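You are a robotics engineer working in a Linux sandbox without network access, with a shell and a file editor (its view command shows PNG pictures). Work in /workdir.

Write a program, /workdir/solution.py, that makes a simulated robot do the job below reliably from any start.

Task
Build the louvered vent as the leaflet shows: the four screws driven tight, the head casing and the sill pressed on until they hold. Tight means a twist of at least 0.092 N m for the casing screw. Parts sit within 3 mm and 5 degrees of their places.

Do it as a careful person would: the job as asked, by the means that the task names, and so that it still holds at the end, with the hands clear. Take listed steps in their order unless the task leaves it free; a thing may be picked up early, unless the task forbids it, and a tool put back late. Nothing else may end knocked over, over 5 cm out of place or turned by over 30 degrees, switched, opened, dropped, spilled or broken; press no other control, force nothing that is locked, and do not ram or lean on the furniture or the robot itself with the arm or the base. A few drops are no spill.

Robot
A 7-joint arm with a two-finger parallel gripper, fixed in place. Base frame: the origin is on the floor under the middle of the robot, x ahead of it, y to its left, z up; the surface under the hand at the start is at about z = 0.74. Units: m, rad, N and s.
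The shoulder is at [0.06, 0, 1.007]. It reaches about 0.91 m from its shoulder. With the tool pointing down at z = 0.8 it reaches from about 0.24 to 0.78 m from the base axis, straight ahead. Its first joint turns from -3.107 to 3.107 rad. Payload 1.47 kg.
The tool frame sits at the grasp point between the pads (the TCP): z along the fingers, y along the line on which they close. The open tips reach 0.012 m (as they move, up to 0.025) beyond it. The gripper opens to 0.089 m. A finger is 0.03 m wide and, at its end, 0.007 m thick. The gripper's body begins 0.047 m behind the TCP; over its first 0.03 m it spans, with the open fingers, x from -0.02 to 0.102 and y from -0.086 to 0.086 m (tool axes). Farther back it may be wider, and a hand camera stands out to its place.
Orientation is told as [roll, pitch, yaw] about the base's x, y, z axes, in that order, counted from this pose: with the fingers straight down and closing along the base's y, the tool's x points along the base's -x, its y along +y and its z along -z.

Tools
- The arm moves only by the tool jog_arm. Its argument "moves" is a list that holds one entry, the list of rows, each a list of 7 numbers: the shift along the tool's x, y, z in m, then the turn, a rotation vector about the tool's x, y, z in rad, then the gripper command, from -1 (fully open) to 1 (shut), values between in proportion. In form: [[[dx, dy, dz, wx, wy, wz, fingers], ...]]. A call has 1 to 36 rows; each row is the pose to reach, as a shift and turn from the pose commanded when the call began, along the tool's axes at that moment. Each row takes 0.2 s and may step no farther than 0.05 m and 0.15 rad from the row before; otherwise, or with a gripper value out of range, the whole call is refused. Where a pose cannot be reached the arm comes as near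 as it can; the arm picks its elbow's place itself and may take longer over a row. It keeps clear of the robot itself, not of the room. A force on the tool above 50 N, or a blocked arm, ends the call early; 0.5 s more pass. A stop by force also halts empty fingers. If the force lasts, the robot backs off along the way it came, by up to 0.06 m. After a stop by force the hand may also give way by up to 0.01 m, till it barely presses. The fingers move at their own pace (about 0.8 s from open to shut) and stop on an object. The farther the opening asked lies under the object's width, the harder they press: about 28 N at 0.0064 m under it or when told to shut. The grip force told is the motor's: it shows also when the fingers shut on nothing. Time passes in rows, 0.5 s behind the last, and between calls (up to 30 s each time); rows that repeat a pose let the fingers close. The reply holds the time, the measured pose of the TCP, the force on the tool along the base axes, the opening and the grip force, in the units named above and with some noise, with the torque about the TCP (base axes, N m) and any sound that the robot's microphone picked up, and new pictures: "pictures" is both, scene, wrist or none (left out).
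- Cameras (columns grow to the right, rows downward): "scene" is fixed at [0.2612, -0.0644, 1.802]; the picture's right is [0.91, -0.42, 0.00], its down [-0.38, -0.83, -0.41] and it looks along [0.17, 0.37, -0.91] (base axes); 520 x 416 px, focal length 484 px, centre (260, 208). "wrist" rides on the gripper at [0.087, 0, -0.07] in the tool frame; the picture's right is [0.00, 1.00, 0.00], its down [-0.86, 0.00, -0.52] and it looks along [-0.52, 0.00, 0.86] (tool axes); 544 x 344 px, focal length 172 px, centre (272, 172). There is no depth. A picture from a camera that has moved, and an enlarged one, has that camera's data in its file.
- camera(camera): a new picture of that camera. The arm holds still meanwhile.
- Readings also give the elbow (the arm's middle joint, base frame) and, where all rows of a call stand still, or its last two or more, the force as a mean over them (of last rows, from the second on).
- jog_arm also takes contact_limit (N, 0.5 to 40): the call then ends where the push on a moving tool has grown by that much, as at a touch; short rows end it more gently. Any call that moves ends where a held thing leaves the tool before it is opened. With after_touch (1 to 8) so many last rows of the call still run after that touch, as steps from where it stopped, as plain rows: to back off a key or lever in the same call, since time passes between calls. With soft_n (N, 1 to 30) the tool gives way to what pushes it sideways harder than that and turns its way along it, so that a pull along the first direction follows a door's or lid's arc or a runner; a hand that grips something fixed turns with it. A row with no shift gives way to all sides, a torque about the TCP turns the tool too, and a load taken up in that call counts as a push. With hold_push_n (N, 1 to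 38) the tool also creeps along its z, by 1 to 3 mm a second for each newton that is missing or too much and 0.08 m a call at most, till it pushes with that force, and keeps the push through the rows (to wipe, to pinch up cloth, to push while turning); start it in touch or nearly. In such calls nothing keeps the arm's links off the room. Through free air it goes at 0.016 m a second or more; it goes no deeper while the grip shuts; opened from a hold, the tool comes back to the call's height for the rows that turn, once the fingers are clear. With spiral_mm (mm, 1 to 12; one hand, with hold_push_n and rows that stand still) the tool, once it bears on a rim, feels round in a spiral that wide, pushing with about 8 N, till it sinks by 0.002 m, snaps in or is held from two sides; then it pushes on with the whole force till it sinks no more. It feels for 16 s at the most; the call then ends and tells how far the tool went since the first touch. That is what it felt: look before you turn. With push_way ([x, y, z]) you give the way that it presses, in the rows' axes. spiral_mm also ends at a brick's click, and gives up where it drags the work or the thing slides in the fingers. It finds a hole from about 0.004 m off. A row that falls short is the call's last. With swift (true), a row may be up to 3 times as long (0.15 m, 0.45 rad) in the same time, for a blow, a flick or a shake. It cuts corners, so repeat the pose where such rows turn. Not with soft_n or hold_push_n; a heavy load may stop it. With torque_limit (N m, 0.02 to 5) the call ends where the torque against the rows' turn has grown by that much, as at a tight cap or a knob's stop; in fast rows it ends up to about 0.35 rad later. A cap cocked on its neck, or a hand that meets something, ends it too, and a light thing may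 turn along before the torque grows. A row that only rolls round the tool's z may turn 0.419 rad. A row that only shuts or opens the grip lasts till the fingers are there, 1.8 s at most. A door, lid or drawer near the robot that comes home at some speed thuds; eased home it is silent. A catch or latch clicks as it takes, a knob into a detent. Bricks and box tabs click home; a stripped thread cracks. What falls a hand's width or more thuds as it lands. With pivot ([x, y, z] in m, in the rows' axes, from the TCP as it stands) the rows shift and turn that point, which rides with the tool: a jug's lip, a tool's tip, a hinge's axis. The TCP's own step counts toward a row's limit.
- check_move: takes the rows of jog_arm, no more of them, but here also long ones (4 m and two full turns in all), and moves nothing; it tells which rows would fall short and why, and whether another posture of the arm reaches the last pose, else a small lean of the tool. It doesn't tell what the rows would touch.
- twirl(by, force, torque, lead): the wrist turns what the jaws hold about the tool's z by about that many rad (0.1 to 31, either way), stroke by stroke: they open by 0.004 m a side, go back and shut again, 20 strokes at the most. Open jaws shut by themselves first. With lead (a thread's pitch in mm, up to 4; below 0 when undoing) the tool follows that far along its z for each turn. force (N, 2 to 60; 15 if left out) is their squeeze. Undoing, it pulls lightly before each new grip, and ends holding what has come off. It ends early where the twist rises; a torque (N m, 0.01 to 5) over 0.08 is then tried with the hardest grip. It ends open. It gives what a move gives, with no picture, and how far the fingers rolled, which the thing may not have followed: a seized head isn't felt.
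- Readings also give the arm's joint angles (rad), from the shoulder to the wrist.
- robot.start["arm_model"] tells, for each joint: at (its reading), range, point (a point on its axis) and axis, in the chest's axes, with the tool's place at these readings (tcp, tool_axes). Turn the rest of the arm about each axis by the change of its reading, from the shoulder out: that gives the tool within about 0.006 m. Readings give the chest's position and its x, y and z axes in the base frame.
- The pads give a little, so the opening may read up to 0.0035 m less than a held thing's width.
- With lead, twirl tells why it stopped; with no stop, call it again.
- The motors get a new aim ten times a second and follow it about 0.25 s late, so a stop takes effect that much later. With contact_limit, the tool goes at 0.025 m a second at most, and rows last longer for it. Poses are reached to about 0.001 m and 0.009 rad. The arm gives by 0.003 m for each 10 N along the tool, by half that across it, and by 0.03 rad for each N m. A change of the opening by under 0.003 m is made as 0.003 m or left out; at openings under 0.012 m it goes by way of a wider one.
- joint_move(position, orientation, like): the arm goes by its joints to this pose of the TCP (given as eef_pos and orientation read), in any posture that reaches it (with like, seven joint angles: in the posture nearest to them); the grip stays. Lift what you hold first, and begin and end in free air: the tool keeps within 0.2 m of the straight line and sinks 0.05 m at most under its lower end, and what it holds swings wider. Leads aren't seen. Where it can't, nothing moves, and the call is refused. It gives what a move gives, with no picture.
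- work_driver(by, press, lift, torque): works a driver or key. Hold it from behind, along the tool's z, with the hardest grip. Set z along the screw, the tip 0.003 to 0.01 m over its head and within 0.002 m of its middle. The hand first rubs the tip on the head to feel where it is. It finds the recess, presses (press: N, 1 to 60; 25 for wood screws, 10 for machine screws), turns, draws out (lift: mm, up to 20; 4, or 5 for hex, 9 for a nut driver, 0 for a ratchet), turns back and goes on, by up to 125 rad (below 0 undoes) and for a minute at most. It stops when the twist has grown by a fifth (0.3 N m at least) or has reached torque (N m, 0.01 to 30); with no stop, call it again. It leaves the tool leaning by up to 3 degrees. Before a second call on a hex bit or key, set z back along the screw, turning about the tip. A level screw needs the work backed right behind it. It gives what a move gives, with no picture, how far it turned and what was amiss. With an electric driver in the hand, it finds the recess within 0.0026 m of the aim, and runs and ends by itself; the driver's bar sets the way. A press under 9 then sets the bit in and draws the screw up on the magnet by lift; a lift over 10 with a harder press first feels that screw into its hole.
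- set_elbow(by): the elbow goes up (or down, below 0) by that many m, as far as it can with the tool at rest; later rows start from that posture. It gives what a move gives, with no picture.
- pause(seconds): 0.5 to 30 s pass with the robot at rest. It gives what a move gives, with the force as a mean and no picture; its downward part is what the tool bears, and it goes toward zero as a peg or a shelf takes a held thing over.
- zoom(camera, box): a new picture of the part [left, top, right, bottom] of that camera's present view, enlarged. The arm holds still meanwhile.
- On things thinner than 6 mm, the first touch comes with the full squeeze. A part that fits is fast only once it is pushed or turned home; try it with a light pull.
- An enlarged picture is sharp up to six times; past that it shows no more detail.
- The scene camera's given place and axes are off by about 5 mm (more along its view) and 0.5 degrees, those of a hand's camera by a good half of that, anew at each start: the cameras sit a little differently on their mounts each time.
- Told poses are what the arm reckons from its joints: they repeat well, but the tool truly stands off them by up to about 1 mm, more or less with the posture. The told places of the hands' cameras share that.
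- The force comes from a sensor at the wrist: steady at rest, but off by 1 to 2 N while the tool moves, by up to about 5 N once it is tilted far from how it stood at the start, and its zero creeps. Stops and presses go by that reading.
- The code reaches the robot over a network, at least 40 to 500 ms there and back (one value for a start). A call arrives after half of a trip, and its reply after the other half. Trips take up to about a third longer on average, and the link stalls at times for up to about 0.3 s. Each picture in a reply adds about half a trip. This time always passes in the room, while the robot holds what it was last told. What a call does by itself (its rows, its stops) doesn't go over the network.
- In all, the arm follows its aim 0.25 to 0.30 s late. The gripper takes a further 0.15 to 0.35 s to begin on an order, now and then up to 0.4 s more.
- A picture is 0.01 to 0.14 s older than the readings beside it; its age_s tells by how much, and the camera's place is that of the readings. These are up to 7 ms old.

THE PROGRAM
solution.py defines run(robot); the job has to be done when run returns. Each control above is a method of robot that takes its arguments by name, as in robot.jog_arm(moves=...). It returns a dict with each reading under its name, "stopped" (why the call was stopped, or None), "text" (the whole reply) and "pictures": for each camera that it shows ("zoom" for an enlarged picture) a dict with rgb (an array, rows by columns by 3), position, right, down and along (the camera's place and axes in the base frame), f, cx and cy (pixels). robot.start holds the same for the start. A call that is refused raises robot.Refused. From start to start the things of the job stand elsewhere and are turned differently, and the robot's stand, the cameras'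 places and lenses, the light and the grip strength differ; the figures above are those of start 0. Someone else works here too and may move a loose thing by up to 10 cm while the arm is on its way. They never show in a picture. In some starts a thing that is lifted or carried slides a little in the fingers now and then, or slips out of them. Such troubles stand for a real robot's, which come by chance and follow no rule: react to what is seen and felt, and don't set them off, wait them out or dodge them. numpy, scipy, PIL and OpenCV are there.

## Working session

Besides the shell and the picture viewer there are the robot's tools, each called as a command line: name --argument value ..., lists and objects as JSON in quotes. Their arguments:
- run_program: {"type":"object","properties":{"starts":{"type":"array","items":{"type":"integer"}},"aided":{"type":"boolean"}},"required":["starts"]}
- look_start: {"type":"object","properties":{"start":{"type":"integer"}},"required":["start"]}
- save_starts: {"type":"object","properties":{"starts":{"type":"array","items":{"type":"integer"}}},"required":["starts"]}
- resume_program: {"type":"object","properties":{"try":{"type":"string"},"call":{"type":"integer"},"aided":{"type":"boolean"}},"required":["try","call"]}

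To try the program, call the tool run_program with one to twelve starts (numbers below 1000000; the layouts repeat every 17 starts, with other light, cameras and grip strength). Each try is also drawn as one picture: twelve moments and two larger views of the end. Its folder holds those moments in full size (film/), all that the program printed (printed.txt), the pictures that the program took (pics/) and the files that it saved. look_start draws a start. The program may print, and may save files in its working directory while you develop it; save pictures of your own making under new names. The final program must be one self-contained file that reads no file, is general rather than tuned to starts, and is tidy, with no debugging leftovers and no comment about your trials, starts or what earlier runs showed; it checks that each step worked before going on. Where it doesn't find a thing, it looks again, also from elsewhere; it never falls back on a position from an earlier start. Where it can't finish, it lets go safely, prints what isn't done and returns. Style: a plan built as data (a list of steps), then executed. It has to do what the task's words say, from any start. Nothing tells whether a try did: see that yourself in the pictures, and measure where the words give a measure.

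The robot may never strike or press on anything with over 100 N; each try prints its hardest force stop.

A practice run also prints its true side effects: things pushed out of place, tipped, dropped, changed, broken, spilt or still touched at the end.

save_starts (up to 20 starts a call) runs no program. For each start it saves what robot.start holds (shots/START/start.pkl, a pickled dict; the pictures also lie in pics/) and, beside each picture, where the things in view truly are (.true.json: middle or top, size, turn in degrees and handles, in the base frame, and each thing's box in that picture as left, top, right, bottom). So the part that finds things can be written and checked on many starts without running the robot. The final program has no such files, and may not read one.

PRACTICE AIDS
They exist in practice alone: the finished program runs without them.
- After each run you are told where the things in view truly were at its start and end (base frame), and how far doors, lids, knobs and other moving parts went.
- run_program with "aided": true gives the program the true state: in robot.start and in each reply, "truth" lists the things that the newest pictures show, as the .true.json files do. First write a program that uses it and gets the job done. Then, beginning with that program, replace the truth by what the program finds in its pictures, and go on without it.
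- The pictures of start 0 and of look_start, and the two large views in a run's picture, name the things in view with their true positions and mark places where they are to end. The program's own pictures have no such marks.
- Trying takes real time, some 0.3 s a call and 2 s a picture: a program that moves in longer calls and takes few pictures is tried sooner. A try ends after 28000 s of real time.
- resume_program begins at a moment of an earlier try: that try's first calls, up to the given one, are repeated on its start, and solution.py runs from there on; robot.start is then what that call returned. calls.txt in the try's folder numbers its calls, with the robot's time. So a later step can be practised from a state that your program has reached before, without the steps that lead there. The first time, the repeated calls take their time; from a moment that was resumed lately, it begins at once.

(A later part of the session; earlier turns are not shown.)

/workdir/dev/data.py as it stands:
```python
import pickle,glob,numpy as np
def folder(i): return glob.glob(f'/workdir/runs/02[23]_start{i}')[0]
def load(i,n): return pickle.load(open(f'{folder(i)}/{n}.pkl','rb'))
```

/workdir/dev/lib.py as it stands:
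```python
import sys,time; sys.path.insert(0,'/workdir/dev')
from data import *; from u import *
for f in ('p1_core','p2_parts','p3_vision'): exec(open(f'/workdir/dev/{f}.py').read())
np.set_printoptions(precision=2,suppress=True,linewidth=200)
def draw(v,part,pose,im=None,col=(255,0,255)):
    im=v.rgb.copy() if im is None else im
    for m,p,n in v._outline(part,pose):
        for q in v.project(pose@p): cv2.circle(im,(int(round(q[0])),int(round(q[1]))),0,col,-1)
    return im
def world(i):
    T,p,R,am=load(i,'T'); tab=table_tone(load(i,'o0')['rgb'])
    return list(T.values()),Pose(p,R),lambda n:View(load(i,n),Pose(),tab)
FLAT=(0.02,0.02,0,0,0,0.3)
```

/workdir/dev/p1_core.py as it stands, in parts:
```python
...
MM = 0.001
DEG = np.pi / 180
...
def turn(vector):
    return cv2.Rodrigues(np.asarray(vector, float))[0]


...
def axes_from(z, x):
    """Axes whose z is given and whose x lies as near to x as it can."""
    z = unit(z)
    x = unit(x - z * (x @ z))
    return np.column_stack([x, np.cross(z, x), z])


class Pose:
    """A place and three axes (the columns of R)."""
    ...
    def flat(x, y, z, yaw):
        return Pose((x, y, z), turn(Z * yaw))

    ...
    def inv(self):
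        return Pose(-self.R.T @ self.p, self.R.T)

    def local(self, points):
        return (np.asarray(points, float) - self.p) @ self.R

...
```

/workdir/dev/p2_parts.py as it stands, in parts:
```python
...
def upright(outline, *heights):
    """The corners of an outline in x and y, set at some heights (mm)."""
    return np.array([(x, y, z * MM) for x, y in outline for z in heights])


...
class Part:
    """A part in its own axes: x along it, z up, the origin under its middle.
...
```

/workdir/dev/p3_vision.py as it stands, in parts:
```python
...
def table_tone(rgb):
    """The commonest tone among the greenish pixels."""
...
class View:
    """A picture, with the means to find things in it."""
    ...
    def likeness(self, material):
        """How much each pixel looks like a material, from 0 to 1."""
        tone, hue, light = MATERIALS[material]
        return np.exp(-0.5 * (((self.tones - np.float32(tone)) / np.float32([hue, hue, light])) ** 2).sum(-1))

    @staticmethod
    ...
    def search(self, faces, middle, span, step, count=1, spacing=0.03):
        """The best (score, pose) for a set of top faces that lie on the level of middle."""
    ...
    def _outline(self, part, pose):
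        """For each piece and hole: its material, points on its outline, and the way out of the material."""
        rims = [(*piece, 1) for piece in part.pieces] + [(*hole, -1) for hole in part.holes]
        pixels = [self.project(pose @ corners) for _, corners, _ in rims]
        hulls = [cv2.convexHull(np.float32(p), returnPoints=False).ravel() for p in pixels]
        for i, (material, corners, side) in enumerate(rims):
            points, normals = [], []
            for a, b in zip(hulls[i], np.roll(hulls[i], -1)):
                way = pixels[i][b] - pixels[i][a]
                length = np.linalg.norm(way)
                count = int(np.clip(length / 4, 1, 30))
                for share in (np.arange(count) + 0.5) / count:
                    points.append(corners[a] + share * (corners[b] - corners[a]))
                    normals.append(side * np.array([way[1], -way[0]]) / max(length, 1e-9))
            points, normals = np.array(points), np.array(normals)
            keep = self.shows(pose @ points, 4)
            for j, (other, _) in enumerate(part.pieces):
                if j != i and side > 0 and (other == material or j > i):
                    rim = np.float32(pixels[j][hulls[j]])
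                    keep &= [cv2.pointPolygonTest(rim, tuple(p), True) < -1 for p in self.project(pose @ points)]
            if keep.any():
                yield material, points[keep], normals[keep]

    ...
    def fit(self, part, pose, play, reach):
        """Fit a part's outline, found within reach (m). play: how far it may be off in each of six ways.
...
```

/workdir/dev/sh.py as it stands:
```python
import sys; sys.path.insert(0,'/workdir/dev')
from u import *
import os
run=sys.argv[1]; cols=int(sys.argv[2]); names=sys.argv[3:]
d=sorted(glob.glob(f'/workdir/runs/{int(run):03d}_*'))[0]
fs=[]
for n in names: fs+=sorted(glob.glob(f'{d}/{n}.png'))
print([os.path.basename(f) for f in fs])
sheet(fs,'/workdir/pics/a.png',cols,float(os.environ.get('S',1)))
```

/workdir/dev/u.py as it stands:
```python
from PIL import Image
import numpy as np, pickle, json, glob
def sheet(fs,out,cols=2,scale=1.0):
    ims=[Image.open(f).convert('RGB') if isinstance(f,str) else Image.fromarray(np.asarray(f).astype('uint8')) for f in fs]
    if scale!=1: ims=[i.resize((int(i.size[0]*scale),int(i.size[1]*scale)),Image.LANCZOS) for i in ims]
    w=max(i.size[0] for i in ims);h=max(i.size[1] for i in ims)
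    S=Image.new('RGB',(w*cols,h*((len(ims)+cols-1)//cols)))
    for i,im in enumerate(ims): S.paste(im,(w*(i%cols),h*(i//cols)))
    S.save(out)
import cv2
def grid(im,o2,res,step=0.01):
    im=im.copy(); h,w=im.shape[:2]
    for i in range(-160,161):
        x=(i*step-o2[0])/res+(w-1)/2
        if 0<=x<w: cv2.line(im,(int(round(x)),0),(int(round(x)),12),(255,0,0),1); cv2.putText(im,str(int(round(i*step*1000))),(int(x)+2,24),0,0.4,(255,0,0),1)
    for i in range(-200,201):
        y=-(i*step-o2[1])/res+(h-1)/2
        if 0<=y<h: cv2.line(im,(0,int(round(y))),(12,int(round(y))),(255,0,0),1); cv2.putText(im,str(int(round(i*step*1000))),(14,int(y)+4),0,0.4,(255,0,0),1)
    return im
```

View /workdir/pics/a.png

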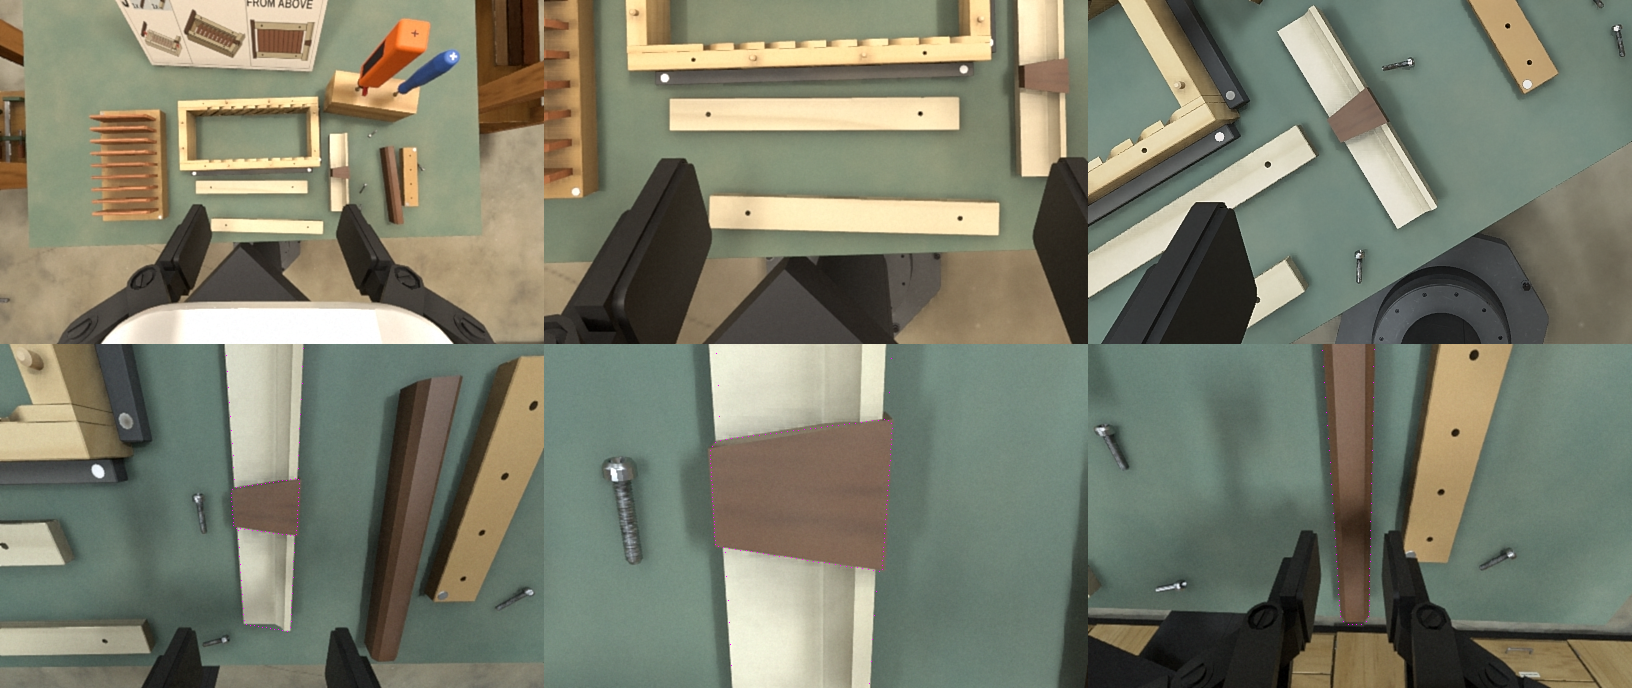

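```bash
cd /workdir; python3 - <<'E'
s=open('dev/p3_vision.py').read()
s=s.replace('''        return np.exp(-0.5 * (((self.tones - np.float32(tone)) / np.float32([hue, hue, light])) ** 2).sum(-1))
''','''        off = (self.tones - np.float32(tone)) / np.float32([hue, hue, light])
        off[..., 0] = np.where(self.rgb[..., 0] > 243, np.maximum(off[..., 0], 0), off[..., 0])
        off[..., 1] = np.where(self.rgb[..., 1] > 243, np.minimum(off[..., 1], 0), off[..., 1])
        return np.exp(-0.5 * (off ** 2).sum(-1))
''')
s=s.replace('''        """How much each pixel looks like a material, from 0 to 1."""''','''        """How much each pixel looks like a material, from 0 to 1. A burnt-out colour is only a bound."""''')
s=s.replace('''                count = int(np.clip(length / 4, 1, 30))
                for share in (np.arange(count) + 0.5) / count:
                    points.append(corners[a] + share * (corners[b] - corners[a]))
                    normals.append(side * np.array([way[1], -way[0]]) / max(length, 1e-9))
            points, normals = np.array(points), np.array(normals)
''','''                count = int(np.clip(length / 5, 1, 300))
                points.append(corners[a] + np.outer((np.arange(count) + 0.5) / count, corners[b] - corners[a]))
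                normals.append(np.tile(side * np.array([way[1], -way[0]]) / max(length, 1e-9), (count, 1)))
            points, normals = np.vstack(points), np.vstack(normals)
''')
open('dev/p3_vision.py','w').write(s)
E
cat > dev/t13.py <<'E'
from lib import *
for i in range(17):
    T,F,V=world(i); t0=time.time(); out=f'{i} '
    if i in (1,13):
        v=V('o0'); r=v.search(FRAME.faces,F.p,0.5,0.004,2,0.1); print('frame',r[0][0],r[1][0],[s for s,_ in v.search(CASING.faces,F.p,0.35,0.003,3,0.06)])
    S=[t for t in T if 'casing screw' in t['name']]; best={}; false=[]
    for k,(u,w) in enumerate([(0.23,-0.18),(0.47,-0.18),(0.23,0.03),(0.47,0.03)]):
        v=V(f'r{k+1}')
        for s,P in v.search(SCREW.faces,F@np.array([u,w,0]),0.24,0.001,6,0.025):
            c=P@np.array([0.012,0,0.003]); d=[np.linalg.norm(c-t['centre']) for t in S]; j=int(np.argmin(d))
            P2,q=v.fit(SCREW,P,(0.003,0.003,0,0,0,0.15),0.002)
            if d[j]<0.02:
                if s>best.get(j,(0,))[0]: best[j]=(s,q,(P2.yaw/DEG-S[j]['yaw']+180)%360-180)
            else: false.append((s,q,*(F.local(c)[:2]*1000)))
    out+=' '.join('%.2f/%.2f/%d'%b for b in best.values())+f' of {len(S)} | false '+' '.join('%.2f/%.2f(%d,%d)'%f for f in sorted(false)[::-1][:3])
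    print(out,round(time.time()-t0,1))
E
python3 dev/t13.py
```

```text
0 0.42/0.73/72 0.39/0.72/-81 of 3 | false 0.48/0.64(140,-81) 0.43/0.50(272,-380) 0.42/0.70(138,-81) 4.6
frame 0.48113301396369934 0.2378486841917038 [np.float64(0.7603676915168762), np.float64(0.7081798315048218), np.float64(0.5721266269683838)]
1 0.39/0.72/-88 0.36/0.47/-74 0.25/0.59/-63 of 4 | false 0.49/0.73(142,-89) 0.40/0.12(87,222) 0.40/0.40(142,-89) 5.7
2 0.43/0.66/68 0.29/0.73/68 of 3 | false 0.46/0.23(-32,-130) 0.45/0.71(140,-86) 0.43/0.56(237,-376) 5.3
3 0.43/0.71/68 0.41/0.66/-71 of 4 | false 0.51/0.42(-25,-100) 0.48/0.66(131,-72) 0.45/0.38(-21,-96) 5.4
4 0.44/0.69/-68 0.42/0.75/68 0.28/0.39/89 0.33/0.53/-68 of 4 | false 0.49/0.75(141,-93) 0.45/0.09(-25,-100) 0.43/0.66(111,-85) 5.5
5 0.37/0.56/59 0.37/0.68/75 0.34/0.44/-76 0.32/0.72/-72 of 4 | false 0.43/0.82(137,-86) 0.43/0.00(-29,-115) 0.41/0.21(223,-374) 5.6
6 0.40/0.81/-70 0.37/0.68/-70 0.36/0.69/-70 0.44/0.81/-70 of 4 | false 0.46/1.00(140,-86) 0.44/0.67(137,234) 0.42/0.48(163,34) 4.2
7 0.36/0.62/73 of 4 | false 0.44/0.55(139,-88) 0.42/0.24(212,-376) 0.41/0.66(143,-98) 5.2
8 0.42/0.62/66 0.42/0.66/73 0.39/0.59/63 of 4 | false 0.51/0.61(142,-87) 0.45/0.67(140,-86) 0.41/0.30(167,0) 4.3
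9 0.42/0.63/-69 0.38/1.00/108 0.31/0.59/68 of 4 | false 0.44/0.68(141,-85) 0.44/0.35(-7,127) 0.42/0.40(188,-375) 3.7
10 0.42/0.62/64 0.40/0.59/-62 0.44/0.60/-73 0.38/0.47/-67 of 4 | false 0.49/0.48(145,-83) 0.44/0.47(144,-82) 0.42/0.33(118,254) 3.7
11 0.41/0.66/69 0.30/0.62/72 of 4 | false 0.49/0.67(128,-62) 0.47/0.81(132,-62) 0.45/0.43(146,-89) 3.9
12 0.42/0.69/69 0.36/0.69/-71 of 4 | false 0.54/0.74(124,-58) 0.54/0.75(213,244) 0.50/0.85(125,-58) 3.7
frame 0.6371086835861206 0.4028318524360657 [np.float64(0.8132034540176392), np.float64(0.765913724899292), np.float64(0.5959004163742065)]
13 0.38/0.68/65 0.38/0.59/69 0.34/0.50/-70 0.34/0.72/66 of 4 | false 0.47/0.90(111,231) 0.46/0.76(111,230) 0.44/0.86(145,-89) 4.1
14 0.43/0.69/-72 0.39/0.72/70 0.41/0.66/-68 of 3 | false 0.48/0.67(140,-81) 0.42/0.60(427,-332) 0.42/0.17(152,272) 4.0
15 0.48/0.72/79 0.45/0.72/-69 0.35/0.56/-69 0.31/0.47/66 of 4 | false 0.47/0.66(137,-99) 0.44/0.55(137,234) 0.43/0.52(118,-48) 3.8
16 0.43/0.75/-150 0.19/0.44/63 of 4 | false 0.43/0.55(253,-378) 0.39/0.45(165,38) 0.39/0.34(-31,-167) 3.4
```

```bash
cd /workdir; cat > dev/t12.py <<'E'
from lib import *
ims=[]
for i,n in ((0,'r1'),(9,'r1'),(16,'r1')):
    T,F,V=world(i); v=V(n); im=v.rgb.copy()
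    for s,P in v.search(SCREW.faces,F@np.array([.23,-.18,0]),0.24,0.001,8,0.025): draw(v,SCREW,P,im)
    ims+=[im,np.dstack([v.likeness('steel')*255]*3),np.dstack([v.likeness('table')*255]*3)]
sheet(ims,'pics/a.png',3,0.95)
E
python3 dev/t12.py
```

```text
(no output)
```

View /workdir/pics/a.png

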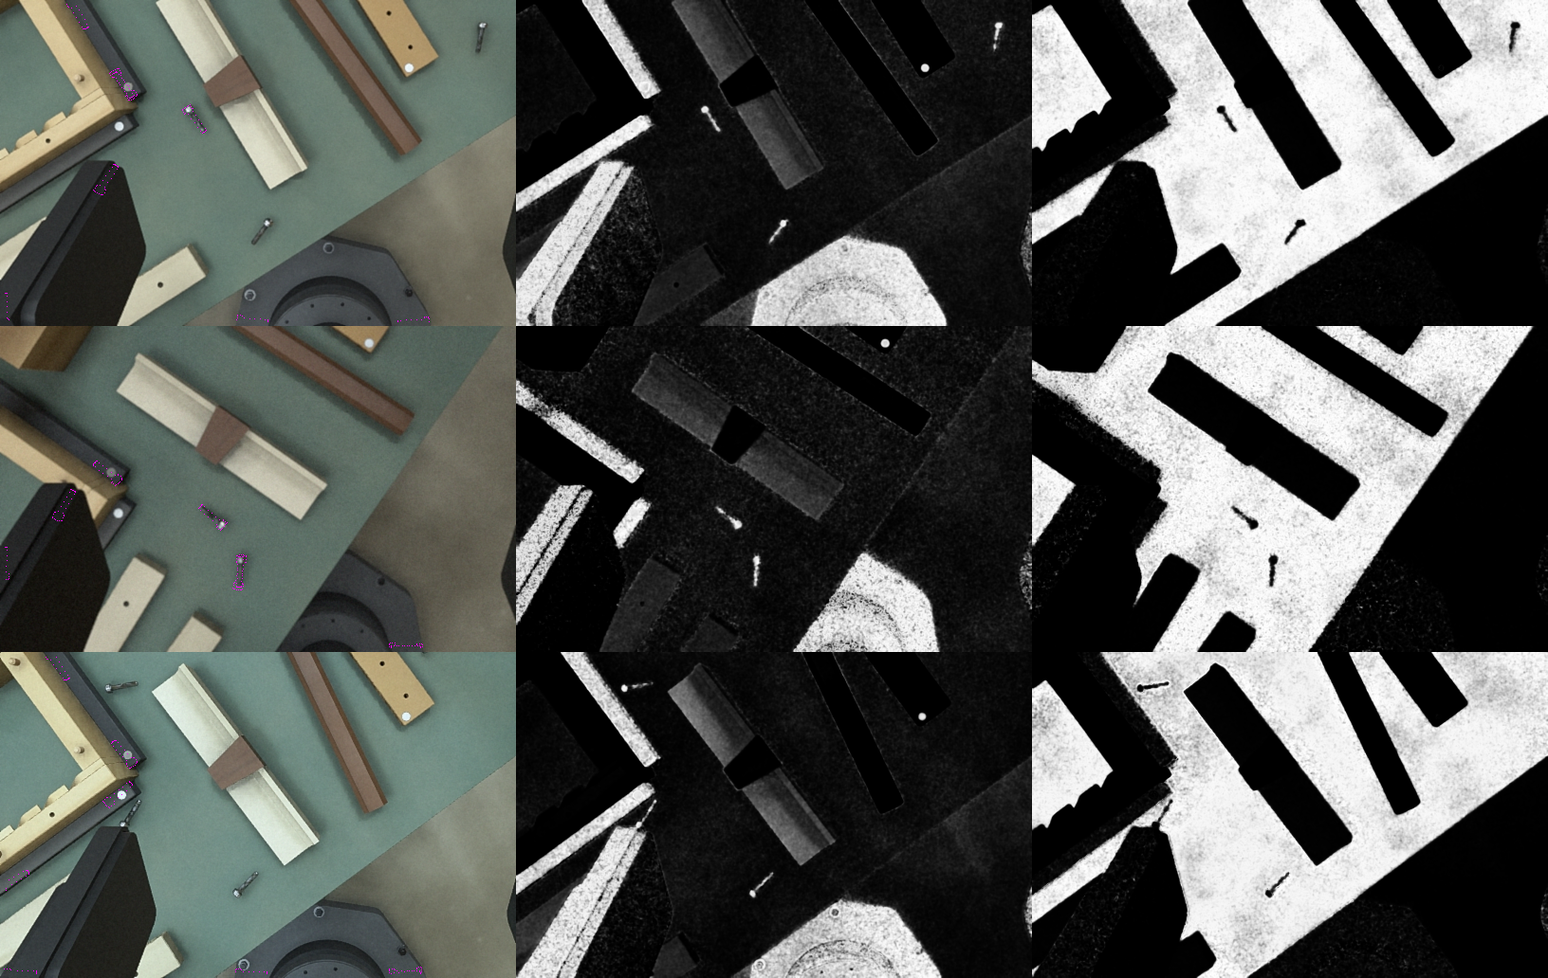

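```bash
cd /workdir; for r in 009 010 011 012 013 014; do echo $r $(ls runs/${r}_start0/*.png | xargs -n1 basename | tr '\n' ' '); done; cat dev/e9.py | cut -c1-220 | head -40
```

```text
009 film.png
010 film.png x14.png x40.png x89.png xw.png xz.png y14.png y40.png y89.png yw.png yz.png
011 film.png
012 film.png
013 c0.png c1.png c2.png film.png s0.png s1.png s2.png s3.png s4.png s5.png s6.png s7.png
014 film.png s6.png
U=np.array([1,-1,0])/2**.5; V=np.array([1,1,0])/2**.5
F=Pose(np.array([0.4635,0.4635,0.7889])+U*(-0.00012)+V*(-0.0007),np.c_[U,V,Z]); ZT=0.7388
def run(robot):
    fix_start(robot); a=Arm(robot); a.fingers=1.0
    def trav(g,h=0.9): a.glide(a.route(g,h))
    T=a.tool-0.003*Z; H=F@np.array([0.105,-0.074,0.013])
    g=T-1.3*U*MM
    a.glide([g+0.004*Z])
    a.move(g-0.007*Z,step=0.001,contact_limit=2.5); print(np.round(F.R.T@(a.tool.p-T.p)*1000,1),a.force)
    a.set_gap(0.02); say(a); a.glide([a.aim-0.04*a.aim.z]); P=snap(a,'wrist','s7',H,4); print(truth(P,'screw'))
    a.glide([a.aim+0.1*Z])
    trav(Pose(H+0.07*Z+0.087*U,axes_from(-Z,-U)),0.93); P=snap(a,'wrist','s8',H+0.015*Z,6)
    D=Pose.flat(0.7495,0.3375,0.965,64*DEG); be=40*DEG
    G=Pose((0,0,-0.025),axes_from(np.sin(be)*X-np.cos(be)*Z,-X))
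    g=D@G; print('ease',a.model.ease(g))
    a.set_gap(0.07); trav(g-0.08*g.z,1.05); P=snap(a,'wrist','d0',D.p-0.1*Z,1.5); snap(a,'scene','d1',D.p-0.08*Z,4)
    a.glide([g],step=0.02); say(a); a.set_gap(0); say(a,'shut'); snap(a,'wrist','d2',D.p-0.15*Z,2.5)
    hold=a.tool.inv()@D
    a.move(a.aim+0.09*Z,step=0.01); say(a,'lifted'); P=snap(a,'wrist','d3',(a.tool@hold).p-0.17*Z,2.5); print(truth(P,'driver'))
    snap(a,'scene','d4',(a.tool@hold).p-0.12*Z,4)
    Dn=Pose.flat(*(H-0.025*U+Z*0.26),70*DEG); g=Dn@hold.inv(); print('ease',a.model.ease(g))
    trav(g,1.05); say(a); P=snap(a,'wrist','d5',H,2.5); print(truth(P,'driver'))
    a.move(g-0.08*Z,step=0.004,contact_limit=2); say(a,'touch'); print('top above casing',(a.tool@hold).p-H,hold.p,hold.R)
    P=snap(a,'wrist','d6',H-0.02*U,5);  snap(a,'scene','d7',H,5)
    a.glide([a.aim+0.03*Z])
```

```bash
cd /workdir; cat > dev/t12.py <<'E'
from lib import *
L=[glob.glob(f'runs/*/{n}.png') for n in ('d0','d3','d6','s8')]
f=lambda n:[x for x in glob.glob(f'runs/01*/{n}.png')][-1]
sheet([f(n) for n in ('d0','d3','d6','s8','s5','s7')],'pics/a.png',3,1); print([f(n) for n in ('d0','s5','s7')])
E
python3 dev/t12.py
```

```text
['runs/016_start0/d0.png', 'runs/013_start0/s5.png', 'runs/013_start0/s7.png']
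```

View /workdir/pics/a.png

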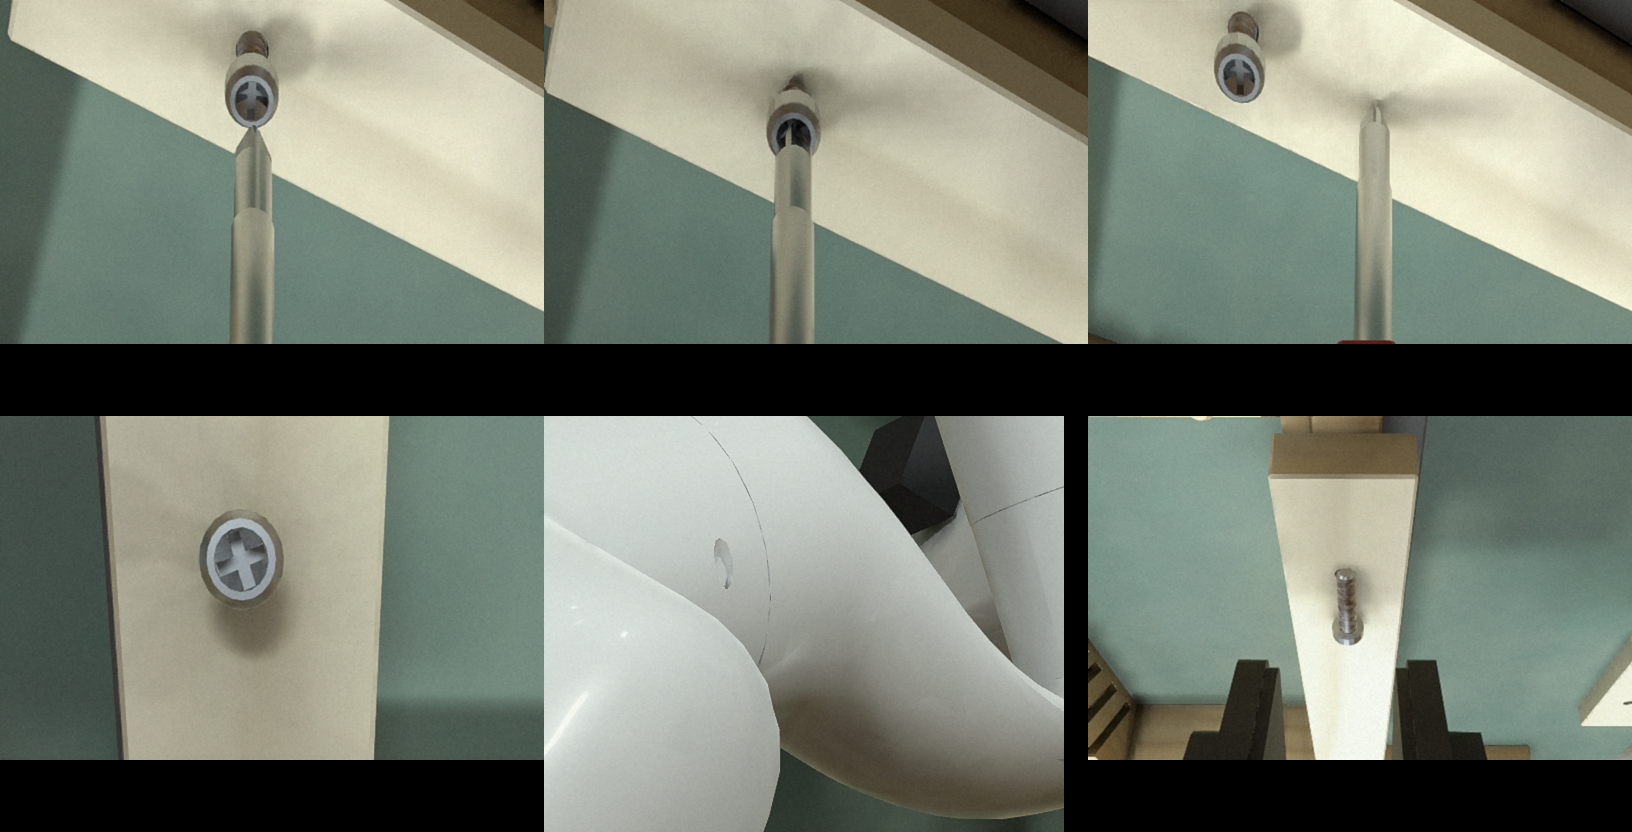

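```bash
cd /workdir; python3 dev/sh.py 15 3 'd0' 'd2' 'd3' 'd5' 'd4'; python3 dev/sh.py 15 3 'd0' 'd2' 'd3' >/dev/null
```

```text
['d0.png', 'd2.png', 'd3.png', 'd5.png', 'd4.png']
```

View /workdir/pics/a.png

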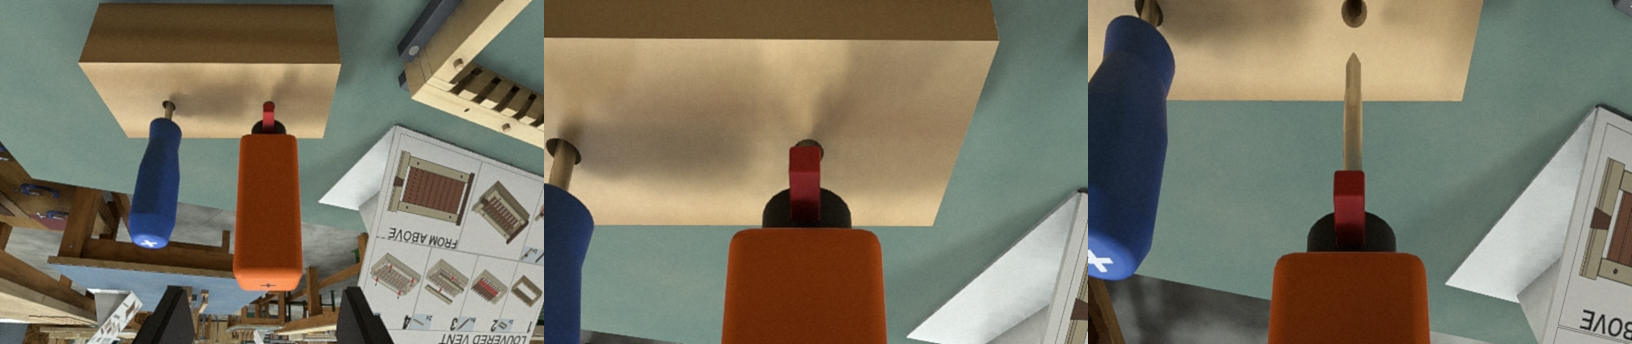

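```bash
cd /workdir; cat > dev/t14.py <<'E'
from lib import *
d=np.load('dev/cal0.npy'); C=Pose(d[:3],turn(d[3:6])); tab=table_tone(load(0,'o0')['rgb'])
PK=lambda r,n:pickle.load(open(glob.glob(f'runs/{r:03d}_*')[0]+f'/{n}.pkl','rb'))
def rounded(h,r):
    a=np.linspace(0,np.pi/2,4); q=np.c_[np.cos(a),np.sin(a)]*r+(h-r)
    return np.vstack([q*s for s in ((1,1),(-1,1),(-1,-1),(1,-1))])*MM
def mk(r,zb,h=21):
    a=np.linspace(0,np.pi/2,3)
    return Part('d',(42,42,220),[('orange',np.vstack([upright(rounded(h-r+r*np.cos(t),max(r*np.cos(t),.01)),zb+r-r*np.sin(t),220-r+r*np.sin(t)) for t in a]))])
for r in (4,5,6,7):
  for zb in (104,107,110):
    D=mk(r,zb); out=f'{r} {zb}'
    P=PK(15,'d0'); v=View(P,C,tab); p,q=v.fit(D,Pose.flat(0.7495,0.3375,0.7458,64*DEG),(0.01,0.01,0.01,0,0,0.1),0.005); out+=f' | {p.p*1000} {p.yaw/DEG:.1f} {q:.2f}'
    for n in ('d3','d5'):
        P=PK(15,n); v=View(P,C,tab); T=Pose(P['p'],P['R']); be=40*DEG
        G=Pose((0,0,0.195),axes_from(np.sin(be)*X-np.cos(be)*Z,-X))
        p,q=v.fit(D,T@G.inv(),(0.003,0.003,0.003,0.02,0.0,0),0.004); out+=f' | {T.local(p.p)*1000} {q:.2f}'
    print(out)
E
python3 dev/t14.py
```

```text
4 104 | [749.47 339.45 743.1 ] 65.2 0.73 | [123.01   0.75 151.33] 0.49 | [123.3    0.13 151.1 ] 0.47
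4 107 | [749.49 339.49 743.11] 65.2 0.74 | [120.27   0.66 148.12] 0.94 | [123.3    0.15 151.08] 0.50
4 110 | [750.35 341.05 743.1 ] 64.8 0.86 | [122.2    0.64 150.43] 0.94 | [122.22  -0.09 149.83] 0.93
5 104 | [748.99 338.53 743.77] 65.4 0.74 | [123.78   0.69 150.69] 0.49 | [124.07  -0.03 150.46] 0.49
5 107 | [749.   338.57 743.77] 65.4 0.76 | [120.82   0.68 147.21] 1.00 | [120.82  -0.05 146.61] 1.00
5 110 | [749.73 339.86 743.84] 65.1 0.89 | [122.75   0.68 149.5 ] 1.00 | [122.75  -0.12 148.92] 1.00
6 104 | [748.48 337.6  744.44] 65.7 0.75 | [124.53   0.69 150.06] 0.51 | [124.82   0.04 149.81] 0.50
6 107 | [748.58 337.78 744.45] 65.7 0.77 | [121.44   0.78 146.18] 1.00 | [121.44  -0.32 145.61] 1.00
6 110 | [749.19 338.74 744.82] 65.1 0.90 | [123.37   0.76 148.47] 1.00 | [123.36  -0.33 147.92] 1.00
7 104 | [748.01 336.68 745.22] 66.0 0.76 | [125.29   0.66 149.42] 0.54 | [125.6    0.06 149.16] 0.51
7 107 | [748.28 337.16 745.45] 65.8 0.78 | [122.05   0.73 145.2 ] 1.00 | [122.05  -0.6  144.62] 0.98
7 110 | [748.51 337.45 745.71] 65.4 0.91 | [123.98   0.74 147.5 ] 1.00 | [123.98  -0.51 146.89] 0.98
```

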